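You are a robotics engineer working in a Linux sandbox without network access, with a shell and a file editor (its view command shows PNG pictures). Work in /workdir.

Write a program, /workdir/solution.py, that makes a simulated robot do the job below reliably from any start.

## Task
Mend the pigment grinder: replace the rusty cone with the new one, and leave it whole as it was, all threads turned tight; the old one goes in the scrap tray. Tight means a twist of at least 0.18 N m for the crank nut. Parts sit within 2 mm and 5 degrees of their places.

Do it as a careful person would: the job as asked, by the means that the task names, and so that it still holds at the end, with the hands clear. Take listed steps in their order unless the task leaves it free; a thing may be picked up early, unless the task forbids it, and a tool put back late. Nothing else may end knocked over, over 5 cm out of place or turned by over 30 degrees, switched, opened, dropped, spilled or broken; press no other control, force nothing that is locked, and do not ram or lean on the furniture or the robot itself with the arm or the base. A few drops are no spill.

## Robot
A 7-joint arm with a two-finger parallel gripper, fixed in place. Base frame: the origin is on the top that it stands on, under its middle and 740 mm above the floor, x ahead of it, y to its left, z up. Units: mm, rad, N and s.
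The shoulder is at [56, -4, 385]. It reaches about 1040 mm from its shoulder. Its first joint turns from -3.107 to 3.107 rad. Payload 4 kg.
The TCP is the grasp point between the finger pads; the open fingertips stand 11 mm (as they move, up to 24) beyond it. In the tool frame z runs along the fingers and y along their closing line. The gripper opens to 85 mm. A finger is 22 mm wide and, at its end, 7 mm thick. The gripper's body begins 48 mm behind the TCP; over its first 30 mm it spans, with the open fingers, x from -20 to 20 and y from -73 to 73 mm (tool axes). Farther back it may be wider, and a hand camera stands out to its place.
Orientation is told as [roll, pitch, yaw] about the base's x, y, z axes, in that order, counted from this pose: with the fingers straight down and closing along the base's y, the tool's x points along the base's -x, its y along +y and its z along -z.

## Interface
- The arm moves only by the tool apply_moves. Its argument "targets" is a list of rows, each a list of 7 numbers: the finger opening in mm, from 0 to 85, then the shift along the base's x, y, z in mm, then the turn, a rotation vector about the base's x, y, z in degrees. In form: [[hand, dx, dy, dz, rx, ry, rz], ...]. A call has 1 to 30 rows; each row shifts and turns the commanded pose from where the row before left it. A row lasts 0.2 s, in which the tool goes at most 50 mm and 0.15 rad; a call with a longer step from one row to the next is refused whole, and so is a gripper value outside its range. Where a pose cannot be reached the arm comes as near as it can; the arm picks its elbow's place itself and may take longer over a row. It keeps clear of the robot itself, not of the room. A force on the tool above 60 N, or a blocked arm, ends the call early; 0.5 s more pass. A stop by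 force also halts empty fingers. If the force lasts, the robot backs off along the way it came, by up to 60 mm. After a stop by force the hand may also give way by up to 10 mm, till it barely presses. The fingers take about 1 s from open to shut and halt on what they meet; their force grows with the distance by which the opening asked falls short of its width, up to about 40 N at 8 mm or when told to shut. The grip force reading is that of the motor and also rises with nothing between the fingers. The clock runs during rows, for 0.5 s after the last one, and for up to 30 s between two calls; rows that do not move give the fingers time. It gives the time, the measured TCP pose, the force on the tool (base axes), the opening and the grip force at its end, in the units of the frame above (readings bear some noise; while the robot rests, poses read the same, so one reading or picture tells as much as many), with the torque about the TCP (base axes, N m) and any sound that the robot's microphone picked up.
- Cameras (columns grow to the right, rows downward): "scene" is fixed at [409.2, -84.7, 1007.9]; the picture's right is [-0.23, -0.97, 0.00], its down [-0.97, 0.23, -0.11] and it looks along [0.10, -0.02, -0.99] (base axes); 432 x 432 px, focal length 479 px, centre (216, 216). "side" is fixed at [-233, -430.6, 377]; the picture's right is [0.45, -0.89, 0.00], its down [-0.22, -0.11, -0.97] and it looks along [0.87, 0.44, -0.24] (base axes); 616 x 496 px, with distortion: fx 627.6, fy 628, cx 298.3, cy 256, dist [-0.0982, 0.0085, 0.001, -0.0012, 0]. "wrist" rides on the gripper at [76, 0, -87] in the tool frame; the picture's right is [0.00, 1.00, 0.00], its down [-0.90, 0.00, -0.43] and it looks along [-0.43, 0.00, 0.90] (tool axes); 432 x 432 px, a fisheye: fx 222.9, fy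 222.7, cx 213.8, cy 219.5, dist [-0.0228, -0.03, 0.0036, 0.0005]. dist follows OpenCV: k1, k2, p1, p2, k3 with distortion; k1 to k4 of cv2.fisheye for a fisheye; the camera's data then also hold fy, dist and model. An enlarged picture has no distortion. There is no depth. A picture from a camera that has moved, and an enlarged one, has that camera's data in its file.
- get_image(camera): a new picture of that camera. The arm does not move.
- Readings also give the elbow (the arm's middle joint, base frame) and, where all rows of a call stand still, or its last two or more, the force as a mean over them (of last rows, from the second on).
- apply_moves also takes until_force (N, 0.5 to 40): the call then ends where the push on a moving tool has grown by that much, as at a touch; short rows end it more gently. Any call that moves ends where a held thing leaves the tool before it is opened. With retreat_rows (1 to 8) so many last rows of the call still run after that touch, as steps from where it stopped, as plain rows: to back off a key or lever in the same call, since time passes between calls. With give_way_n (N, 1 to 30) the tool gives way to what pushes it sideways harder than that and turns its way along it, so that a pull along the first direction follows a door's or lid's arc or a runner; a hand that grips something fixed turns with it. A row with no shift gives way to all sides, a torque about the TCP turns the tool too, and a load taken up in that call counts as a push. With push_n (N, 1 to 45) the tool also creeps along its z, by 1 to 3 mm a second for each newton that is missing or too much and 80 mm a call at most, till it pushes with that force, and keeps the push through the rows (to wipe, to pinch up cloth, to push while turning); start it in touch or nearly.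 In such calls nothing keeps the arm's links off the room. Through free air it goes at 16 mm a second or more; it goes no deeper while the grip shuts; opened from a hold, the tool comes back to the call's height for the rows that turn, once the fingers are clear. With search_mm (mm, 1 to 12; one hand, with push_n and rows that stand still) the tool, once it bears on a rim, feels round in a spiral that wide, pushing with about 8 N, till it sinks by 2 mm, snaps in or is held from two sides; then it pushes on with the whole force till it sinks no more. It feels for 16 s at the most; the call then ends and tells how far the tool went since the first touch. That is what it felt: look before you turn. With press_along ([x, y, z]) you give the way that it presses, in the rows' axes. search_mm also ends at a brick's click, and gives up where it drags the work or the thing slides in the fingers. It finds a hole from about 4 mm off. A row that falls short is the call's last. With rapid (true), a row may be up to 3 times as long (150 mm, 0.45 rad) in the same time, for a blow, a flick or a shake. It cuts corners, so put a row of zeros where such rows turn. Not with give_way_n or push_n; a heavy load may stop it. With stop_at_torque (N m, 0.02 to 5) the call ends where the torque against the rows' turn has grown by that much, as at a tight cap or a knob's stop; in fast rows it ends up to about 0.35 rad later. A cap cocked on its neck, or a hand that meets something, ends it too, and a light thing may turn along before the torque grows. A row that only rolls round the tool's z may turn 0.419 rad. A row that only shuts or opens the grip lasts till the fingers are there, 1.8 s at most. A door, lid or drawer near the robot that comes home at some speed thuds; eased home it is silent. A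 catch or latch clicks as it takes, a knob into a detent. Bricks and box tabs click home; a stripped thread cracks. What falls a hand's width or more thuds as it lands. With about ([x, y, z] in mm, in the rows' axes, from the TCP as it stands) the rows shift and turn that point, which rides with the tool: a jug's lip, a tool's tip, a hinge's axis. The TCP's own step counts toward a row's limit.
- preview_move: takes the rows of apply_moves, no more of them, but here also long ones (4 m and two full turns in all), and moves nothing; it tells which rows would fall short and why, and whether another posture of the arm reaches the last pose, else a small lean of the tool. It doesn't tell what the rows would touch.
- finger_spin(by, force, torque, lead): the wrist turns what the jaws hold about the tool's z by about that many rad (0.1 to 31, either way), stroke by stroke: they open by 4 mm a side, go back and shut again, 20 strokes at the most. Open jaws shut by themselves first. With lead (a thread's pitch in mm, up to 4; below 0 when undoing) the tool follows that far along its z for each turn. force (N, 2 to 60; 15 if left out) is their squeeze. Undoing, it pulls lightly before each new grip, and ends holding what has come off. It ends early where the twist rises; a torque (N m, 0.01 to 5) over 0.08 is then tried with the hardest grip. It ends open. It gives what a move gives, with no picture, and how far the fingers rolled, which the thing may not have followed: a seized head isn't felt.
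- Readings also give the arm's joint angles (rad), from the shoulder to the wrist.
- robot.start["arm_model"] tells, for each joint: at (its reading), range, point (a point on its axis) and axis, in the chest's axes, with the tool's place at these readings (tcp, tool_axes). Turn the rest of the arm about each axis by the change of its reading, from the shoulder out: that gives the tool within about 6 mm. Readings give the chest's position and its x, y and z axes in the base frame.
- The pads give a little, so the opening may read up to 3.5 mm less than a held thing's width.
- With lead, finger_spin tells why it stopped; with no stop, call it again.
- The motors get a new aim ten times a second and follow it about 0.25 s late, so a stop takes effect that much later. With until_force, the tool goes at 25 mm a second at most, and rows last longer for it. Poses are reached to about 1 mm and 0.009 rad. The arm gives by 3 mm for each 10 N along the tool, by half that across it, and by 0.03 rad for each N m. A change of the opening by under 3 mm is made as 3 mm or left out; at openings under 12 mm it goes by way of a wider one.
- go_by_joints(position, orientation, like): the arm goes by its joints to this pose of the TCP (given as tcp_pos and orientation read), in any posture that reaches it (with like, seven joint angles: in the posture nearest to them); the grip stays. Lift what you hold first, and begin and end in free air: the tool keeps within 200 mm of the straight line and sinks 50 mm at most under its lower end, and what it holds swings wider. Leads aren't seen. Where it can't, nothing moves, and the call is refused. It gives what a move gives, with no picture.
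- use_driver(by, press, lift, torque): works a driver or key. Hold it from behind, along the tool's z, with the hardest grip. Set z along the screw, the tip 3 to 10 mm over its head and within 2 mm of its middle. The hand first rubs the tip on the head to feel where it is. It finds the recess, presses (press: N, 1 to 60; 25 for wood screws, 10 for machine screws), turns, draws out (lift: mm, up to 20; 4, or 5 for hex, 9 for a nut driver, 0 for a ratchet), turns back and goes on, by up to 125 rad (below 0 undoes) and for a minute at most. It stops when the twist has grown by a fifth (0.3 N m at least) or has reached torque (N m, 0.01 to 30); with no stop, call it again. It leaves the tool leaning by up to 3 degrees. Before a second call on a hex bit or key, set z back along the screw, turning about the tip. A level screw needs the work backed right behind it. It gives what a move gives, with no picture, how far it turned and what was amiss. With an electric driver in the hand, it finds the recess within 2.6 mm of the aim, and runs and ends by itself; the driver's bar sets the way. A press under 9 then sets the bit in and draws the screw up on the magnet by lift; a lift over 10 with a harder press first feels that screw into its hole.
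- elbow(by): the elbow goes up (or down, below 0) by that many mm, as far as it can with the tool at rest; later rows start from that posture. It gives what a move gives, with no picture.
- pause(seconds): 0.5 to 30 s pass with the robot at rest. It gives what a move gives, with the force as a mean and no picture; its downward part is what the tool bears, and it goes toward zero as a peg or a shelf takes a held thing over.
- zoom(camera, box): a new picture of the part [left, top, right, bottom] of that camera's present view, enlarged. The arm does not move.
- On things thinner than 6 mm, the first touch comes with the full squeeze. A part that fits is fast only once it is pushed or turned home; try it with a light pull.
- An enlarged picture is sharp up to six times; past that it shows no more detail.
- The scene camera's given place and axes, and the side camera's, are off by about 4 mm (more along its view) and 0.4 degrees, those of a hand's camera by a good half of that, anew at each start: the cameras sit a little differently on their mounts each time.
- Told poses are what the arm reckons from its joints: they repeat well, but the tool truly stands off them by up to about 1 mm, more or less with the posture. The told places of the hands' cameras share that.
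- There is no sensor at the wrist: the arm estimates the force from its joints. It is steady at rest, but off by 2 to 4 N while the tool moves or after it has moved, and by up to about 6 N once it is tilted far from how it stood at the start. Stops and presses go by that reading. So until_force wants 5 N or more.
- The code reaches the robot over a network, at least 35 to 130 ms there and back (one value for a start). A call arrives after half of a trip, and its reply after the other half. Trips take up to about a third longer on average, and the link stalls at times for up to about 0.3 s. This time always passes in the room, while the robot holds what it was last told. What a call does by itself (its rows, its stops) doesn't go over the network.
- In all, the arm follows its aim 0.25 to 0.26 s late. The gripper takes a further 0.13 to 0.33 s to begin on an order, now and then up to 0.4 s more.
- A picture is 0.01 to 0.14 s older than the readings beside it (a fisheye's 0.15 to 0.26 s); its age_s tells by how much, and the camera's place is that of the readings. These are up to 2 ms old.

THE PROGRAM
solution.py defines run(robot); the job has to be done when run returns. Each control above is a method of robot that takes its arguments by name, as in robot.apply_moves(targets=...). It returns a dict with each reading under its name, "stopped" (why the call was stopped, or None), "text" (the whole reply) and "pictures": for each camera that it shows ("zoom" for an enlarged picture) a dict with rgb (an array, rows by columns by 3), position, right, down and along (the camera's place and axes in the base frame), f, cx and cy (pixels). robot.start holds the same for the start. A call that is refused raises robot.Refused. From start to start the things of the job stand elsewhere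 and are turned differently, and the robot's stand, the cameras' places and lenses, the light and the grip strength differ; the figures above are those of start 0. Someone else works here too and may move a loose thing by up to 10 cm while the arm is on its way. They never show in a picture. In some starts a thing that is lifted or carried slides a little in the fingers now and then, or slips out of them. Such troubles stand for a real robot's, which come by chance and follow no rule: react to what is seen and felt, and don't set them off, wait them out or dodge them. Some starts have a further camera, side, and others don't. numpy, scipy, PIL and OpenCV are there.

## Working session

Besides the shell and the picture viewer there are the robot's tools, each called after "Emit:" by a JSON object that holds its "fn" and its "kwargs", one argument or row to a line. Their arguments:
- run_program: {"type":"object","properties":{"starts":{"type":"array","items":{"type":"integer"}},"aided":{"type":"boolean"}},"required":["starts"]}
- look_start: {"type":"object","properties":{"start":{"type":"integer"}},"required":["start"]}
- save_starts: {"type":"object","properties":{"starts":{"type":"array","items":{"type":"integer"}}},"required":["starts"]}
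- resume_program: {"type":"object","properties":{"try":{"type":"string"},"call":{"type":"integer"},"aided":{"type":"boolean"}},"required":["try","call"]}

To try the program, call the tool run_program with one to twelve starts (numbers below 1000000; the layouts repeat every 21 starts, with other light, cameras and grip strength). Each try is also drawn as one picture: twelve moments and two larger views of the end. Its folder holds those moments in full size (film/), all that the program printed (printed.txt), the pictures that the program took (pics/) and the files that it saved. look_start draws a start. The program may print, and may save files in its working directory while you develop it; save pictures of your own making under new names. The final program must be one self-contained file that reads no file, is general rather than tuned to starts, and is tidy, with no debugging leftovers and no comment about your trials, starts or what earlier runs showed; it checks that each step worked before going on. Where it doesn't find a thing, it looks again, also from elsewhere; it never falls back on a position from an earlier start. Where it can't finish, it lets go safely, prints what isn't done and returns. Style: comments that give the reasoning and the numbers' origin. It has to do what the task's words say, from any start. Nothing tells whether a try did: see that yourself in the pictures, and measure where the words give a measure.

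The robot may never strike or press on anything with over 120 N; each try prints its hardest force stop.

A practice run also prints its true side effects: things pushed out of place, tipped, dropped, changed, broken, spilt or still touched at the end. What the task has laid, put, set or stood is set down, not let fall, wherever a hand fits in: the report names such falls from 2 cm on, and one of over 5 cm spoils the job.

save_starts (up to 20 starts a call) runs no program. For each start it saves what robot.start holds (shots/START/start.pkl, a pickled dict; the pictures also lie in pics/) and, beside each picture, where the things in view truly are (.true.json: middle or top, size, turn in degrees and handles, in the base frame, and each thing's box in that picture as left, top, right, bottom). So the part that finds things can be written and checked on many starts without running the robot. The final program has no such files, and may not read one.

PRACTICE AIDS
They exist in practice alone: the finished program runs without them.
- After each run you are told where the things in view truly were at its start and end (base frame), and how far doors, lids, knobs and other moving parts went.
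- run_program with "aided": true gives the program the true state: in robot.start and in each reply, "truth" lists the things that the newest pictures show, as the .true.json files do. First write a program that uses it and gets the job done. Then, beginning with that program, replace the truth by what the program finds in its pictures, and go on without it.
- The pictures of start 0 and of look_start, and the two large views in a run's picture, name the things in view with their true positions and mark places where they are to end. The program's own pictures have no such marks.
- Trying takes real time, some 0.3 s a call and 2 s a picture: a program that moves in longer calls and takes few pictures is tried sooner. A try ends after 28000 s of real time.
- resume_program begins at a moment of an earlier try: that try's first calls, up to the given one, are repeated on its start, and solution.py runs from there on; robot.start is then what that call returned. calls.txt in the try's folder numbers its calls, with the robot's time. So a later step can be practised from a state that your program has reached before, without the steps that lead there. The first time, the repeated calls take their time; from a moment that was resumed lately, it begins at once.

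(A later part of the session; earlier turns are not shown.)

```bash
cd /workdir && ls && wc -l core.py tail.py && cat mk.sh lg.sh && sed -n 1,420p core.py
```

```text
aided1.py
cal.pkl
core.py
dat.py
ex1.py
ex2.py
ex3.py
ex4.py
ex5.py
ex6.py
g1.py
g2.py
g3.py
g4.py
g5.py
g6.py
g7.py
lg.sh
lib0.py
mk.sh
mont.py
ortho.py
pics
pr.sh
runs
shots
solution.py
start0
summ.py
t1.py
tail.py
tcal.pkl
vis.py
 1163 core.py
   97 tail.py
 1260 total
#!/bin/bash
# dev build: core + harness (+ extra lines from $1)
cat core.py tail.py > solution.py; [ -n "$1" ] && echo -e "$1" >> solution.py; python -c "import solution" 
#!/bin/bash
# compact log; usage lg.sh dir [from-regex] [lines] [exclude-regex]
sed 's/until_f=/uf/; s/\.00\b//g; s/\(\.[0-9]\)0\b/\1/g; s/  */ /g; s/stop_at=/st/; s/the commanded pose is now the measured one//' $1/log.txt | awk "/${2:-.}/,0" | grep -Ev "${4:-\.pause|uf12}" | head -${3:-60} | cut -c1-190
"""Replace the rusty cone of the pigment grinder and leave the grinder whole and tight.

The grinder is a stack on one spindle: cone, hopper, cover, crank and nut. The program unscrews
the nut, lays the parts out on free bench, sets the rusty cone into the scrap tray and builds the
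stack again round the new cone. Every part is found by matching its rims, which are circles of
known size, to the edges in the hand camera's pictures, and is looked at again before each grip.

Units are mm, rad, N and N m, in the base frame unless a comment says otherwise. The sizes of
the parts are measured from calibrated pictures of them.
"""
import cv2
import numpy as np
from scipy import ndimage
from scipy.optimize import least_squares
from scipy.spatial.transform import Rotation


class Mishap(Exception):
    """A step didn't work, but may after a new look."""


class Failure(Exception):
    """The job can't be finished."""


# ---------------------------------------------------------------------------------- geometry

UP = np.array([0.0, 0.0, 1.0])
FLAT = np.array([1.0, 1.0, 0.0])
UPRIGHT = np.eye(3)


def turn(vector):
    return Rotation.from_rotvec(vector).as_matrix()


def wrap(angle):
    return (angle + np.pi) % (2 * np.pi) - np.pi


def way(angle):
    """The level unit vector at this angle from the base's x."""
    return np.stack([np.cos(angle), np.sin(angle), np.zeros_like(angle, float)], -1)


def length(vector):
    return np.linalg.norm(vector, axis=-1)


def tilt_of(axis):
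    """The rotation vector that takes the vertical to this axis."""
    normal = np.cross(UP, axis)
    return normal / max(length(normal), 1e-9) * np.arctan2(length(normal), axis[2])


def yaw_of(axes):
    """Where the x of these axes points once their z is set vertical."""
    x = turn(-tilt_of(axes[:, 2] * np.sign(axes[2, 2]))) @ axes[:, 0]
    return np.arctan2(x[1], x[0])


def tool_axes(heading, tilt=(0, 0, 0)):
    """Fingers down, the camera's side towards the heading, and all that tilted."""
    return turn(tilt) @ turn(heading * UP) @ np.diag([1.0, -1.0, -1.0])


def grid(centre, half, step):
    line = np.arange(-round(half / step), round(half / step) + 1) * step
    x, y = np.meshgrid(line, line)
    return centre + np.stack([x, y, 0 * x], -1)


# ------------------------------------------------------------------------------------- parts
# A shape is a list of edge points in the part's own axes (origin in the middle of its foot).
# Each row holds the point, the edge's direction there, and the normal of a face that has to
# face the camera for the edge to show (zero if it always shows).

NEAR, FAR = 1, -1


def rim(height, radius, side=0, count=48):
    out = way((np.arange(count) + 0.5) * 2 * np.pi / count)
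    return np.hstack([out * radius + UP * height, np.cross(UP, out), out * side])


def straight(start, end, count=16):
    along = np.subtract(end, start) / length(np.subtract(end, start))
    return np.hstack([np.linspace(start, end, count), np.tile([*along, 0, 0, 0], (count, 1))])


def shifted(shape, offset):
    return shape + np.r_[offset, np.zeros(6)]


def bore(height):
    """The 8.6 mm bore with its 1 mm chamfer."""
    return np.vstack([rim(height, 5.3, count=32), rim(height - 1, 4.3, FAR, 32)])


# Colours are (log red/green, log green/blue, log brightness) less those of the bench's wood,
# which takes out the light and the camera's colour cast. Each is a lowest and a highest triple.
WOOD = (-0.10, -0.11, -0.65), (0.11, 0.14, 0.50)
RED = (0.20, -0.45, -1.40), (0.90, -0.05, -0.30)
BLUE = (-1.20, -1.30, -1.50), (-0.15, -0.38, 0.50)
BRASS = (-0.15, 0.18, -1.60), (0.40, 0.90, 0.60)
STEEL = (-0.45, -0.55, -0.55), (0.05, -0.12, 1.00)
BLACK = (-0.45, -0.55, -1.70), (0.10, -0.10, -0.35)
RUST = (0.03, -0.30, -1.50), (0.50, 0.10, -0.05)


class Part:
    """What a part looks like, how it is held, and where it is believed to be.

    face is a circle (height, radius) on which its colour shows; pinch is the height at which
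    the pads' ends bear, and width its width there; seat is its foot's height in the grinder.
    """

    def __init__(self, name, shape, colour, face, top, radius, pinch, width, seat, lever=None):
        self.name, self.colour, self.face = name, colour, rim(*face)[:, :3]
        self.top, self.radius, self.pinch, self.width, self.seat = top, radius, pinch, width, seat
        self.round = np.vstack(shape)
        self.lever = lever
        self.shape = np.vstack(shape + [lever]) if lever is not None else self.round
        self.opening = min(width + 24, 80)
        self.foot, self.axes = None, UPRIGHT
        self.lost = True

    def middle(self):
        return self.foot + self.axes @ [0 if self.lever is None else KNOB / 2, 0, self.top / 2]

    def extent(self):
        """The radius round its middle that a picture of it has to cover."""
        return 54 if self.lever is not None else np.hypot(self.radius, self.top / 2) + 12


KNOB = 61  # from the crank's bore to its knob
SPINDLE_TOP = 129
SPINDLE_TIP = rim(SPINDLE_TOP, 3.1)
RECESS = np.vstack([rim(52, 29.5, count=64), rim(52, 33.2, count=32)])  # it takes the hopper
BASE = np.vstack([straight(a + 11 * UP, b + 11 * UP) for a, b in (
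    (way(k) * 51.6 - way(k + np.pi / 2) * 44, way(k) * 51.6 + way(k + np.pi / 2) * 44)
    for k in np.arange(4) * np.pi / 2)])


def make_parts():
    cone = [rim(34, 9.7), rim(33, 10.7, NEAR), bore(34), rim(1.5, 19.9, NEAR)]
    hopper = [rim(44, 27), rim(44, 25), rim(43, 28), rim(43, 24, FAR), rim(1, 24, FAR),
              rim(0, 28, NEAR)]
    cover = [rim(9, 28, FAR, 96), rim(6.5, 28, NEAR, 96), rim(22, 11), bore(22), rim(11, 11, NEAR)]
    lever = np.vstack([straight((16, y, 5), (48, y, 5)) for y in (-5.5, 5.5)]
                      + [shifted(rim(21.5, 8.6, count=24), (KNOB, 0, 0))])
    nut = [rim(17, 13), rim(16, 14), bore(17), rim(6, 14.1, NEAR)]
    return (Part('rusty cone', cone, RUST, (34, 7.5), 34, 20, 29, 22, 46),
            Part('new cone', cone, STEEL, (34, 7.5), 34, 20, 29, 22, 46),
            Part('hopper', hopper, BRASS, (44, 26), 44, 28, 30, 56, 46),
            Part('cover', cover, BLACK, (10, 19), 22, 28, 17, 22, 84),
            Part('crank', [rim(14, 11), bore(14)], STEEL, (14, 8), 30, 11, 7, 22, 106, lever),
            Part('nut', nut, BRASS, (17, 9), 17, 14, 11, 28, 120))


# ---------------------------------------------------------------------------------- pictures

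GOOD_MATCH = 0.5  # a rim that is there scores 0.6 to 0.9, wood grain and paint below 0.4


def within(colours, limits):
    return ((colours >= limits[0]) & (colours <= limits[1])).all(-1)


class View:
    """A picture without distortion and the camera that took it."""

    def __init__(self, picture, correction=np.zeros(6), wood=None):
        self.rgb = picture['rgb'].astype(np.float32)
        self.focal = picture['f']
        self.centre = np.array([picture['cx'], picture['cy']]) - 0.5
        self.told = (np.array(picture['position'], float),
                     np.column_stack([picture['right'], picture['down'], picture['along']]))
        self.correct(correction)
        self.wood = self.wood_colour() if wood is None else wood
        self.fields = {}

    def correct(self, correction):
        """Shift and turn the told camera by six numbers in its own axes."""
        origin, axes = self.told
        self.origin, self.axes = origin + axes @ correction[:3], axes @ turn(correction[3:])

    def local(self, points):
        return (points - self.origin) @ self.axes

    def pixels(self, points):
        local = self.local(points)
        return self.focal * local[..., :2] / np.maximum(local[..., 2:], 1e-3) + self.centre

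    def scale(self, point):
        """Pixels per mm at this point."""
        return self.focal / max(self.local(point)[2], 30)

    def shows(self, pixels):
        return ((pixels >= 2) & (pixels <= np.array(self.rgb.shape[1::-1]) - 3)).all(-1)

    @staticmethod
    def sample(image, pixels):
        table = np.clip(pixels, -1e4, 1e4).reshape(-1, pixels.shape[-2], 2).astype(np.float32)
        values = cv2.remap(image, table, None, cv2.INTER_LINEAR, borderMode=cv2.BORDER_REPLICATE)
        return values.reshape(*pixels.shape[:-1], -1)

    def tints(self):
        log = np.log(cv2.GaussianBlur(self.rgb, (0, 0), 0.8) + 6)
        return np.dstack([log[..., 0] - log[..., 1], log[..., 1] - log[..., 2], log.mean(2)])

    def wood_colour(self):
        """The bench is by far the largest light orange thing in a wide picture."""
        tints = self.tints()
        orange = tints[within(tints, ((0.1, 0.29, 4.3), (0.55, 0.65, 6)))]
        return np.median(orange, 0) if len(orange) else np.array([0.27, 0.4, 4.8])

    def colours(self, points):
        """The colour at each point, relative to the wood; NaN outside the picture."""
        pixels = self.pixels(points)
        values = self.sample(self.tints(), pixels) - self.wood
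        return np.where(self.shows(pixels)[..., None], values, np.nan)

    def smoothed(self, sigma):
        # The logarithm lets edges on the black cover count like those on bright steel.
        return cv2.GaussianBlur(np.log(self.rgb + 40), (0, 0), sigma)

    def edge_field(self, sigma):
        """Edge direction as a complex number of twice the angle, of size 1 on a clear edge."""
        sigma = round(sigma, 1)
        if sigma not in self.fields:
            image = self.smoothed(sigma)
            dx, dy = (cv2.Sobel(image, -1, *order) * sigma / 8 for order in ((1, 0), (0, 1)))
            xx, yy, xy = (dx * dx).sum(2), (dy * dy).sum(2), (dx * dy).sum(2)
            self.fields[sigma] = (xx - yy + 2j * xy) / (xx + yy + 0.03 ** 2)  # 0.03: the grain
        return self.fields[sigma]

    def outline(self, shape, foot, axes):
        """The shape's points that face the camera, their pixels, and their normals there."""
        points = foot + shape[:, :3] @ axes.T
        sight = (self.origin - points) / length(self.origin - points)[:, None]
        facing = (((shape[:, 6:] @ axes.T) * sight).sum(1) > 0.08) | ~shape[:, 6:].any(1)
        pixels = self.pixels(points)
        along = self.pixels(points + 0.1 * shape[:, 3:6] @ axes.T) - pixels
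        normals = along[:, ::-1] * [1, -1] / np.maximum(length(along), 1e-9)[:, None]
        return shape[facing, :3], pixels[facing], normals[facing]

    def match(self, shape, feet, axes, blur=0.2):
        """For each foot, how well the picture's edges run along the shape's (-1 to 1)."""
        feet = np.reshape(feet, (-1, 3))
        field = self.edge_field(max(1.0, blur * self.scale(feet.mean(0))))
        points, _, normals = self.outline(shape, feet.mean(0), axes)
        wanted = (normals[:, 0] - 1j * normals[:, 1]) ** 2
        scores = []
        for some in np.array_split(feet, len(feet) // 4000 + 1):
            pixels = self.pixels(some[:, None] + points @ axes.T)
            shown = self.shows(pixels)
            index = np.rint(pixels * shown[..., None]).astype(int)
            scores.append(((field[index[..., 1], index[..., 0]] * wanted).real * shown).mean(1))
        return np.concatenate(scores)

    def nearest_edges(self, pixels, normals, reach):
        """The edge next to each pixel along its normal, and how clear it is (0 to 1)."""
        steps = np.arange(-np.ceil(2 * reach + 2), np.ceil(2 * reach + 2) + 0.1, 0.5)
        lines = self.sample(self.smoothed(1.0), pixels[:, None] + steps[:, None] * normals[:, None])
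        slope = length(lines[:, 2:] - lines[:, :-2])
        before, here, after, steps = slope[:, :-2], slope[:, 1:-1], slope[:, 2:], steps[2:-2]
        clear = (here > before) * (here >= after) * here ** 2 / (here ** 2 + 0.05 ** 2)
        best = np.arange(len(pixels)), (clear * np.exp(-0.5 * (steps / reach) ** 2)).argmax(1)
        bend = np.minimum(before - 2 * here + after, -1e-9)
        offset = steps[best[1]] + np.clip(0.25 * (before - after) / bend, -0.5, 0.5)[best]
        return pixels + offset[:, None] * normals, clear[best]


def refine(views, shape, foot, axes, lift=0.0, tilt=0.0, yaw=0.0):
    """Fit a pose to the edges. The foot is free to shift level; lift, tilt and yaw say by about
    how much it may change in those ways."""
    slack = np.array([3, 3, lift, tilt, tilt, yaw])
    change = np.zeros(6)

    def pose(change):
        return foot + (change * slack)[:3], turn((change * slack)[3:]) @ axes

    def misses(change):
        at, held = pose(change)
        rows = [change]
        for view, points, edges, normals, clear, unit in seen:
            miss = ((view.pixels(at + points @ held.T) - edges) * normals).sum(1) / unit
            rows.append(np.sqrt(clear / 2) * miss / np.sqrt(1 + miss ** 2))  # outliers level off
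        return np.concatenate(rows)

    for reach in (0.7, 0.4, 0.3, 0.25):  # mm; neighbouring rims lie 1 mm apart
        seen = []
        for view in views:
            points, pixels, normals = view.outline(shape, *pose(change))
            shown, span = view.shows(pixels), reach * view.scale(foot)
            if shown.any():
                edges, clear = view.nearest_edges(pixels[shown], normals[shown], max(1.0, span))
                seen.append((view, points[shown], edges, normals[shown], clear, max(0.5, 0.4 * span)))
        change = least_squares(misses, change, method='lm').x
    return pose(change)


def best_place(view, shape, foot, axes, half):
    """The best matching foot within half mm of this one, at its height."""
    for half, step in ((half, 0.8), (1.2, 0.3)):
        feet = grid(foot, half, step).reshape(-1, 3)
        foot = feet[view.match(shape, feet, axes, 0.8 * step).argmax()]
    return foot


def best_yaw(view, shape, foot, yaws):
    scores = [view.match(shape, foot, turn(yaw * UP), 0.8)[0] for yaw in yaws]
    return turn(yaws[np.argmax(scores)] * UP)


def peaks(scores, places, count, apart):
    """The places of the highest local maxima, which lie at least so many cells apart."""
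    top = scores == ndimage.maximum_filter(scores, 2 * apart + 1)
    order = np.argsort(-scores[top])[:count]
    return list(zip(scores[top][order], places[top][order]))


def has_colour(view, part, foot, axes):
    colours = view.colours(foot + part.face @ axes.T)
    return within(colours, part.colour).mean() > 0.4


def candidates(view, part, centre, half):
    """Poses in a wide picture at which this part may stand, upright or leaning, best first."""
    feet = grid(centre, half, 1.5)
    stances = [UPRIGHT] + [turn(0.3 * way(k * np.pi / 3)) for k in range(6)]
    found = []
    for axes in stances:
        scores = view.match(part.round, feet, axes, 1.0).reshape(feet.shape[:2])
        for score, foot in peaks(scores, feet, 5, 8):
            if score > 0.3 and has_colour(view, part, foot, axes):
                foot, held = refine([view], part.round, foot, axes, tilt=0.1)
                if part.lever is not None:
                    held = best_yaw(view, part.lever, foot, np.arange(0, 2 * np.pi, 0.03))
                found.append((view.match(part.shape, foot, held)[0], foot, held))
        if found and max(entry[0] for entry in found) > 0.7:
            break
    found.sort(key=lambda entry: -entry[0])
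    return [entry[1:] for entry in found if entry[0] > GOOD_MATCH - 0.05]


def red_bases(view, centre, half):
    """Places where a dark red plate stands on wood. The leaflet's grinders stand on white."""
    cells = grid(centre * FLAT + 15 * UP, half, 4.0)
    colours = view.colours(cells)
    distance = length(grid(np.zeros(3), 112, 4.0))

    def share(mask, region):
        return cv2.filter2D(mask.astype(np.float32), -1, region / region.sum())

    red = share(within(colours, RED), distance < 56)
    wood = share(within(colours, WOOD), (distance > 76) & (distance < 112))
    return [cell * FLAT for score, cell in peaks(red * wood, cells, 3, 15) if score > 0.06]


def blue_tray(view, centre, half):
    """The middle of a whole blue square of the tray's size (110 mm), or None."""
    cells = grid(centre * FLAT + 22 * UP, half, 2.0)  # just under its rim
    blue = ndimage.binary_closing(within(view.colours(cells), BLUE), iterations=2)
    labels, count = ndimage.label(ndimage.binary_opening(blue, iterations=1))
    for label in 1 + np.argsort(-np.bincount(labels.ravel())[1:])[:3]:
        middle, sides, _ = cv2.minAreaRect(cells[labels == label][:, :2].astype(np.float32))
        if 95 < min(sides) and max(sides) < 140:
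            return np.array([*middle, 0.0])
    return None


class Bench:
    """A map of the bench top, from wide pictures taken at several places."""

    STEP = 3.0

    def __init__(self, views, grinder):
        self.cells = grid(grinder, 510, self.STEP)
        colours = np.array([view.colours(self.cells) for view in views])
        wood = within(colours, WOOD).any(0)
        # Paint lies flat, so it looks the same from two places; whatever stands up does not.
        same = np.any([length(a - b) < 0.22 for k, a in enumerate(colours) for b in colours[:k]], 0)
        top = self.grown(self.grown(wood, -3), 21) | (length(self.cells - grinder) < 70)
        labels, _ = ndimage.label(self.grown(top, -18))
        top = ndimage.binary_fill_holes(labels == labels[self.index(grinder)])
        things = self.grown(self.grown(top & ~wood & ~same, -4), 4)
        self.to_edge = self.distance(top) - self.distance(~top)
        self.to_thing = self.distance(~things)

    def distance(self, mask):
        return ndimage.distance_transform_edt(np.pad(mask, 1))[1:-1, 1:-1] * self.STEP

    def grown(self, mask, by):
        return self.distance(mask) > -by if by < 0 else self.distance(~mask) <= by

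    def index(self, points):
        index = np.rint((points - self.cells[0, 0]) / self.STEP).astype(int)
        index = np.clip(index, 0, len(self.cells) - 1)
        return index[..., 1], index[..., 0]

    def inset(self, points):
        """How far inside the bench's edge and the leaflet's foot these points lie."""
        return self.to_edge[self.index(points)]

    def clearance(self, points):
        return np.minimum(self.inset(points), self.to_thing[self.index(points)])


# --------------------------------------------------------------------------------------- arm

WRIST = 310            # from the TCP back to the wrist joint
WRIST_REACH = 258, 700  # radii round the first joint within which the wrist gets over the bench
PAD_END = 18           # the pads bear this far beyond the TCP; the fingers end 5 mm further


class Arm:
    """Absolute moves on top of the robot's relative rows, and the hand camera."""
```

```bash
cd /workdir && sed -n 420,800p core.py
```

```text
    def __init__(self, robot):
        start = robot.start
        self.robot = robot
        self.pivot = np.add(start['chest position'], start['arm_model']['point'][0]) * FLAT
        self.opening = min(85.0, start['finger_gap'])
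        self.held = None
        self.read(start)
        self.aim, self.aim_axes = self.position, self.axes
        self.lens = start['pictures']['wrist']
        camera = np.column_stack([self.lens['right'], self.lens['down'], self.lens['along']])
        self.camera = self.axes.T @ (self.lens['position'] - self.position), self.axes.T @ camera
        self.correction = np.zeros(6)
        self.wood = None

    def read(self, reply):
        self.position = np.array(reply['tcp_pos'], float)
        self.axes = (Rotation.from_euler('xyz', reply['orientation']).as_matrix()
                     @ np.diag([-1.0, 1.0, -1.0]))
        self.gap, self.twist = reply['finger_gap'], reply['wrist_torque'][2]

    def azimuth(self, point):
        return np.arctan2(point[..., 1] - self.pivot[1], point[..., 0] - self.pivot[0])

    def radius(self, point):
        return length((point - self.pivot) * FLAT)

    def lean(self, point, tilt=np.zeros(3)):
        """This tilt of the tool, with as much lean added as the wrist needs to get there."""
        radius = self.radius(point + turn(tilt) @ UP * WRIST)
        angle = np.arcsin(np.clip((np.clip(radius, *WRIST_REACH) - radius) / WRIST, -0.6, 0.6))
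        return tilt + angle * way(self.azimuth(point) + np.pi / 2)

    def follow(self, poses, **options):
        """Go through these poses, one a row. Tells whether the tool got to the last."""
        for first in range(0, len(poses), 30):
            rows = []
            for position, axes in poses[first:first + 30]:
                rotation = Rotation.from_matrix(axes @ self.aim_axes.T).as_rotvec(degrees=True)
                rows.append([float(x) for x in (self.opening, *(position - self.aim), *rotation)])
                self.aim, self.aim_axes = position, axes
            reply = self.robot.apply_moves(targets=rows, **options)
            self.read(reply)
            short = bool(reply['stopped']) or length(self.position - self.aim) > 6
            if short or 'push_n' in options:  # the robot then counts on from where it is
                self.aim, self.aim_axes = self.position, self.axes
            if self.held and self.gap < self.held.width - 5:  # the pads give by 3.5 mm at most
                part, self.held, self.held.lost = self.held, None, True
                part.foot = self.position * FLAT
                raise Mishap(f'the {part.name} slipped out of the fingers')
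            if short:
                return False
        return True

    def move(self, position, axes=None, step=45, settle=False, **options):
        """Swing round the first joint to a pose. The heading is counted from the arm's own
        direction, which is the last joint's angle, so that joint never crosses its stop."""
        axes = self.aim_axes if axes is None else axes
        start, end = ([self.azimuth(p), self.radius(p), p[2], wrap(yaw_of(a) - self.azimuth(p)),
                       *tilt_of(-a[:, 2])] for p, a in ((self.aim, self.aim_axes), (position, axes)))
        change = np.subtract(end, start)
        change[0] = wrap(change[0])
        travel = length([change[0] * max(start[1], end[1]), change[1], change[2]])
        rotation = abs(change[0] + change[3]) + length(change[4:])
        count = int(np.ceil(max(1, travel / step, rotation / 0.14)))
        poses = []
        for azimuth, radius, height, heading, *tilt in np.linspace(start, start + change, count + 1)[1:]:
            poses.append((self.pivot + way(azimuth) * radius + UP * height,
                          tool_axes(azimuth + heading, tilt)))
        # The arm lags by 0.25 s and a picture by as much: two still rows keep it sharp in place.
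        return self.follow(poses + poses[-1:] * (2 * settle), **options)

    def roll(self, angle, about, rise=0.0, step=0.4, **options):
        """Turn about the vertical through a point, rising evenly."""
        count = int(np.ceil(abs(angle) / step))
        turns = [(k / count, turn(UP * angle * k / count)) for k in range(1, count + 1)]
        return self.follow([(about + spin @ (self.aim - about) + UP * rise * share, spin @ self.aim_axes)
                            for share, spin in turns], **options)

    def fingers(self, opening):
        self.opening = opening
        self.follow([(self.aim, self.aim_axes)])

    def mean_twist(self):
        """The torque about the vertical at rest; single readings are too noisy."""
        readings = []
        for _ in range(5):
            self.read(self.robot.pause(seconds=0.5))
            readings.append(self.twist)
        return np.mean(readings)

    def look(self, point, radius):
        """An enlarged hand picture of a ball round this point."""
        origin, axes = self.camera
        x, y, z = axes.T @ (self.axes.T @ (point - self.position) - origin)
        angle = np.arctan2(np.hypot(x, y), z)
        angle *= np.polyval([*self.lens['dist'][::-1], 1], angle ** 2)  # the fisheye's law
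        middle = self.lens['f'] * angle * np.array([x, y]) / max(np.hypot(x, y), 1e-9)
        size = self.lens['rgb'].shape[0]
        half = np.clip(self.lens['f'] * np.arctan(radius / length([x, y, z])), size / 12, size / 2.5)
        u, v = np.clip(middle + [self.lens['cx'], self.lens['cy']], half, size - half)
        box = [int(u - half), int(v - half), int(u + half), int(v + half)]
        return View(self.robot.zoom(camera='wrist', box=box)['pictures']['zoom'],
                    self.correction, self.wood)

    def hold(self, part):
        """Note where the part sits in the hand."""
        self.held = part
        self.grasp = self.axes.T @ (part.foot - self.position), self.axes.T @ part.axes

    def carried(self):
        """The held part's foot and axes as the hand stands now."""
        return self.position + self.axes @ self.grasp[0], self.axes @ self.grasp[1]

    def carry(self, foot, axes=None, **options):
        """Move so that the held part's foot comes to this point."""
        axes = self.aim_axes if axes is None else axes
        return self.move(foot - axes @ self.grasp[0], axes, **options)


# --------------------------------------------------------------------------------------- job

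SURVEY_HEIGHT = 340  # the TCP's; the leaflet, the tallest thing on the bench, is 265 high
TRAVEL_HEIGHT = 185  # the TCP's; the fingertips then pass 25 mm over the whole grinder
CARRY_HEIGHT = 150   # a held part's foot, 13 mm over the whole grinder
TOUCH = 7            # N; the force reading is off by up to 4 N in motion
PITCH = 1.25         # the spindle's M8 thread
STROKE = 4.0         # rad a grip, well within the last joint's range of 6.1
RISE = STROKE * PITCH / (2 * np.pi)
TIGHT = 0.25         # N m; the 0.18 asked for and a margin for the reading
TRIES = 5


class Job:

    def __init__(self, robot):
        self.robot = robot
        self.arm = Arm(robot)
        self.parts = make_parts()
        self.rusty, self.new, self.hopper, self.cover, self.crank, self.nut = self.parts
        self.stack = [self.rusty, self.hopper, self.cover, self.crank, self.nut]  # on the spindle
        self.spindle = self.base_axes = self.crank_angle = self.tray = self.bench = None
        self.bad_spots = []

    def steps(self):
        steps = [('find the grinder, the tray and the new cone', self.survey)]
        for part in (self.nut, self.crank, self.cover, self.hopper):
            steps.append((f'take off the {part.name}', lambda part=part: self.park(part)))
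        steps.append(('put the rusty cone into the scrap tray', self.scrap))
        for part in (self.new, self.hopper, self.cover, self.crank):
            steps.append((f'fit the {part.name}', lambda part=part: self.fit(part)))
        return steps + [('screw on the nut and tighten it', self.screw_on)]

    def attempt(self, step):
        """Every step starts from what it sees and holds, so it can simply be begun again."""
        for left in reversed(range(TRIES)):
            try:
                return step()
            except Mishap as mishap:
                if not left:
                    raise Failure(mishap)

    # ----- getting about

    def rise(self, height=TRAVEL_HEIGHT):
        arm = self.arm
        if arm.held:
            height = max(height, arm.position[2] - arm.carried()[0][2] + CARRY_HEIGHT)
        if arm.aim[2] < height - 1:
            arm.move(arm.aim * FLAT + UP * height, step=25 if arm.held else 45)

    def travel(self, position, axes):
        """Go up, across and down, so that nothing on the bench is in the way."""
        self.rise(max(position[2], TRAVEL_HEIGHT))
        down = self.arm.aim[2] > position[2] + 1
        self.arm.move(position * FLAT + UP * self.arm.aim[2], axes, settle=not down)
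        if down:
            self.arm.move(position, settle=True)

    def look_down(self, point, radius, height=SURVEY_HEIGHT):
        """A picture from nearly straight over a point; the camera is 76 mm ahead of the TCP."""
        arm = self.arm
        heading = arm.azimuth(point)
        place = arm.pivot + way(heading) * np.clip(arm.radius(point) - 50, 260, 640)
        self.travel(place + UP * height, tool_axes(heading))
        return arm.look(point, radius)

    # ----- finding things

    def survey(self):
        arm = self.arm
        self.rise(SURVEY_HEIGHT)
        self.find_grinder(self.grinder_guesses())
        self.calibrate()
        view = self.look_down(self.spindle + 60 * UP, 100, 260)
        self.sight_base(view, np.arange(0, np.pi / 2, 0.02))
        yaws = np.arange(0, 2 * np.pi, 0.02)
        foot = self.spindle + UP * self.crank.seat
        _, axes = refine([view], self.crank.lever, foot, best_yaw(view, self.crank.lever, foot, yaws), yaw=0.05)
        if view.match(self.crank.lever, foot, axes, 0.5)[0] < GOOD_MATCH:
            raise Mishap("the crank's arm can't be made out")
        self.crank_angle = yaw_of(axes) - yaw_of(self.base_axes)
        self.crank.axes = axes
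        along = way(arm.azimuth(self.spindle))
        views = [self.look_down(arm.pivot + along * radius, 600) for radius in (660, 480, 300)]
        self.bench = Bench(views, self.spindle)
        trays = [blue_tray(view, self.spindle, 500) for view in views]
        self.tray = next((tray for tray in trays if tray is not None), None)
        if self.tray is None:
            self.find_tray()
        self.find(self.new)

    def grinder_guesses(self):
        """Where to look: what the scene camera shows, then all round the arm."""
        arm = self.arm
        for _ in range(2):
            size = self.robot.start['pictures']['scene']['rgb'].shape
            picture = self.robot.zoom(camera='scene', box=[0, 0, size[1], size[0]])['pictures']['zoom']
            for place in red_bases(View(picture), arm.pivot, 800):
                if 200 < arm.radius(place) < 760:
                    yield place
            aside = way(np.clip(arm.azimuth(arm.aim) + 0.9, -2.5, 2.5))  # the arm may hide it
            self.travel(arm.pivot + aside * 300 + UP * SURVEY_HEIGHT, arm.aim_axes)
        for azimuth in np.arange(-1.6, 2.5, 0.8):
            yield arm.pivot + way(azimuth) * 480

    def find_grinder(self, guesses):
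        for guess in guesses:
            self.arm.wood = None
            wide = self.look_down(guess, 400)
            self.arm.wood = wide.wood
            for place in red_bases(wide, guess, 330):
                self.spindle = place
                if self.sight_grinder(self.look_down(place + 70 * UP, 90), 28):
                    return
        raise Failure('the grinder is nowhere to be seen')

    def stack_shape(self):
        """The rims on the spindle's axis that show from above as the stack now stands."""
        shown = [part for part in self.stack[-1:] + [self.cover] if part in self.stack]
        shape = [shifted(part.round, UP * part.seat) for part in dict.fromkeys(shown)]
        if self.nut not in self.stack:
            shape.append(SPINDLE_TIP)
        if self.hopper not in self.stack:
            shape.append(RECESS)
        return np.vstack(shape)

    def sight_grinder(self, view, half=8):
        """Measure the spindle's place anew. Tells whether the grinder is about where it was."""
        shape = self.stack_shape()
        foot, _ = refine([view], shape, best_place(view, shape, self.spindle, UPRIGHT, half), UPRIGHT)
        if view.match(shape, foot, UPRIGHT, 0.4)[0] < GOOD_MATCH - 0.15:  # parts hide each other
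            return False
        if self.nut not in self.stack:  # the parts have play on it; its own tip has none
            tip, _ = refine([view], SPINDLE_TIP, best_place(view, SPINDLE_TIP, foot, UPRIGHT, 0.8), UPRIGHT)
            if view.match(SPINDLE_TIP, tip, UPRIGHT)[0] > GOOD_MATCH:
                foot = tip
        self.spindle = foot
        for part in self.stack:
            part.foot, part.lost = foot + UP * part.seat, False
        return True

    def sight_base(self, view, yaws):
        axes = best_yaw(view, BASE, self.spindle, yaws)
        self.base_axes = refine([view], BASE, self.spindle, axes, yaw=0.03)[1]

    def calibrate(self):
        """The camera sits some mm off its told place, and a bore forgives under 2 mm. Seen from
        several sides and heights, the nut has to stay in one place at its known height."""
        arm, shape = self.arm, self.stack_shape()
        heading, sightings = arm.azimuth(self.spindle), []
        spread = np.array([2, 2, 4, 0.004, 0.004, 0.004, 10, 10, 0.6])  # camera, then grinder

        def misses(unknown):
            values, rows = unknown * spread, [unknown]
            for view, seen in sightings:
                view.correct(values[:6])
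                miss = view.local(top + values[6:]) - seen
                depth = miss @ seen / length(seen)
                # 0.4 mm across the line of sight, from the arm; along it, from the rims' size.
                rows.append((miss - depth * seen / length(seen)) / 0.4)
                rows.append([depth / (0.7 * (length(seen) / 150) ** 2)])
            return np.concatenate(rows)

        for back, height, swing in ((0, 250, 0), (70, 190, 0), (0, 175, 0), (0, 175, 2), (0, 175, -2)):
            top = self.spindle + UP * (self.nut.seat + self.nut.top)
            place = self.spindle - way(heading) * back + UP * height
            arm.move(place, tool_axes(heading + swing), settle=True)
            view = arm.look(top - 20 * UP, 48)
            feet = [best_place(view, shape, self.spindle + UP * z, UPRIGHT, 8) for z in (-6, -3, 0, 3, 6)]
            foot = feet[view.match(shape, feet, UPRIGHT).argmax()]
            foot, _ = refine([view], shape, foot, UPRIGHT, lift=4)
            if view.match(shape, foot, UPRIGHT)[0] < GOOD_MATCH - 0.1:
                raise Mishap("the nut can't be made out")
            sightings.append((view, view.local(foot + UP * top[2])))
            values = least_squares(misses, np.zeros(9), loss='soft_l1').x * spread
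            arm.correction, self.spindle = values[:6], (top + values[6:]) * FLAT
        for part in self.stack:
            part.foot = self.spindle + UP * part.seat

    def search_places(self, first):
        """Middles of pictures that cover the bench within reach, from this point outwards."""
        yield first
        cells = self.bench.cells[::5, ::5].reshape(-1, 3)
        cells = cells[(self.bench.inset(cells) > 15) & (self.arm.radius(cells) < 800)]
        cells = cells[abs(cells - first).max(1) > 110]
        while len(cells):
            nearest = cells[length(cells - first).argmin()]
            place = cells[length(cells - nearest) < 150].mean(0)
            yield place
            cells = cells[(abs(cells - place).max(1) > 110) & (length(cells - nearest) > 30)]

    def find_tray(self):
        for place in self.search_places(self.spindle if self.tray is None else self.tray):
            self.tray = blue_tray(self.look_down(place, 260), place, 250)
            if self.tray is not None:
                return
        raise Failure('the scrap tray is nowhere to be seen')

    def find(self, part):
        """Look for a loose part where it was last, then all over the bench."""
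        arm = self.arm
        first = arm.aim * FLAT if part.foot is None else part.foot * FLAT
        for height in (SURVEY_HEIGHT, SURVEY_HEIGHT + 40):
            for place in self.search_places(first):
                view = self.look_down(place, 150, height)
                for foot, axes in candidates(view, part, place + 3 * UP, 135)[:2]:
                    others = [p for p in self.parts if p is not part and not p.lost]
                    if self.bench.inset(foot) > -5 and all(length(p.foot - foot) > 20 for p in others):
                        part.foot, part.axes = foot, axes
                        if self.measure(part):
                            part.lost = False
                            return
        raise Failure(f'the {part.name} is nowhere to be seen standing')

    def measure(self, part):
        """Height and tilt from two close pictures: a part may stand on the board, or its edge."""
        arm, views = self.arm, []
        axes = tool_axes(arm.azimuth(part.foot), arm.lean(part.foot))
        for side in (-35, 35):
            place = part.foot - axes[:, 2] * 130 + axes[:, 1] * side
            if length((place - self.spindle) * FLAT) < 170:
                place = place * FLAT + UP * TRAVEL_HEIGHT
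            if views:
                arm.move(place, settle=True)
            else:
                self.travel(place, axes)
            views.append(arm.look(part.middle(), part.extent() + 8))
        sight = (views[0].origin - part.foot) / (views[0].origin - part.foot)[2]
        foot = best_place(views[0], part.shape, part.foot, part.axes, 10)
        feet = foot + np.arange(-12, 12, 0.5)[:, None] * sight  # all look alike in the first picture
        foot = feet[views[1].match(part.shape, feet, part.axes, 0.6).argmax()]
        axes = part.axes
        for _ in range(2):
            foot, axes = refine(views, part.shape, foot, axes, 4, 0.15, 0.05 * (part.lever is not None))
        if length(tilt_of(axes[:, 2])) < 0.05:  # within the fit's own error of upright
            upright = turn(UP * yaw_of(axes))
            foot, axes = refine(views, part.shape, foot + (axes - upright) @ UP * part.top, upright, 4)
        part.foot, part.axes = foot, axes
        return all(view.match(part.shape, foot, axes)[0] > GOOD_MATCH
                   and has_colour(view, part, foot, axes) for view in views)

    def sight(self, part, half=8):
        """Measure anew a part that is in view. Tells whether it is about where it was."""
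        view = self.arm.look(part.middle(), part.extent() + half / 2)
        foot, axes = best_place(view, part.round, part.foot, part.axes, half), part.axes
        if part.lever is None:
            foot, axes = refine([view], part.shape, foot, axes)
        else:
            axes = best_yaw(view, part.lever, foot, yaw_of(axes) + np.arange(-0.4, 0.4, 0.02))
            foot, axes = refine([view], part.shape, foot, axes, yaw=0.05)
        if view.match(part.shape, foot, axes, 0.3)[0] < GOOD_MATCH - 0.1:  # the fingers hide some
            return False
        part.foot, part.axes = foot, axes
        return True

    def sight_held(self):
        """Measure how the part sits in the hand: it may have slid or turned on the way."""
        arm, part = self.arm, self.arm.held
        part.foot, part.axes = arm.carried()
        view = arm.look(part.middle(), part.extent() + 4)
```

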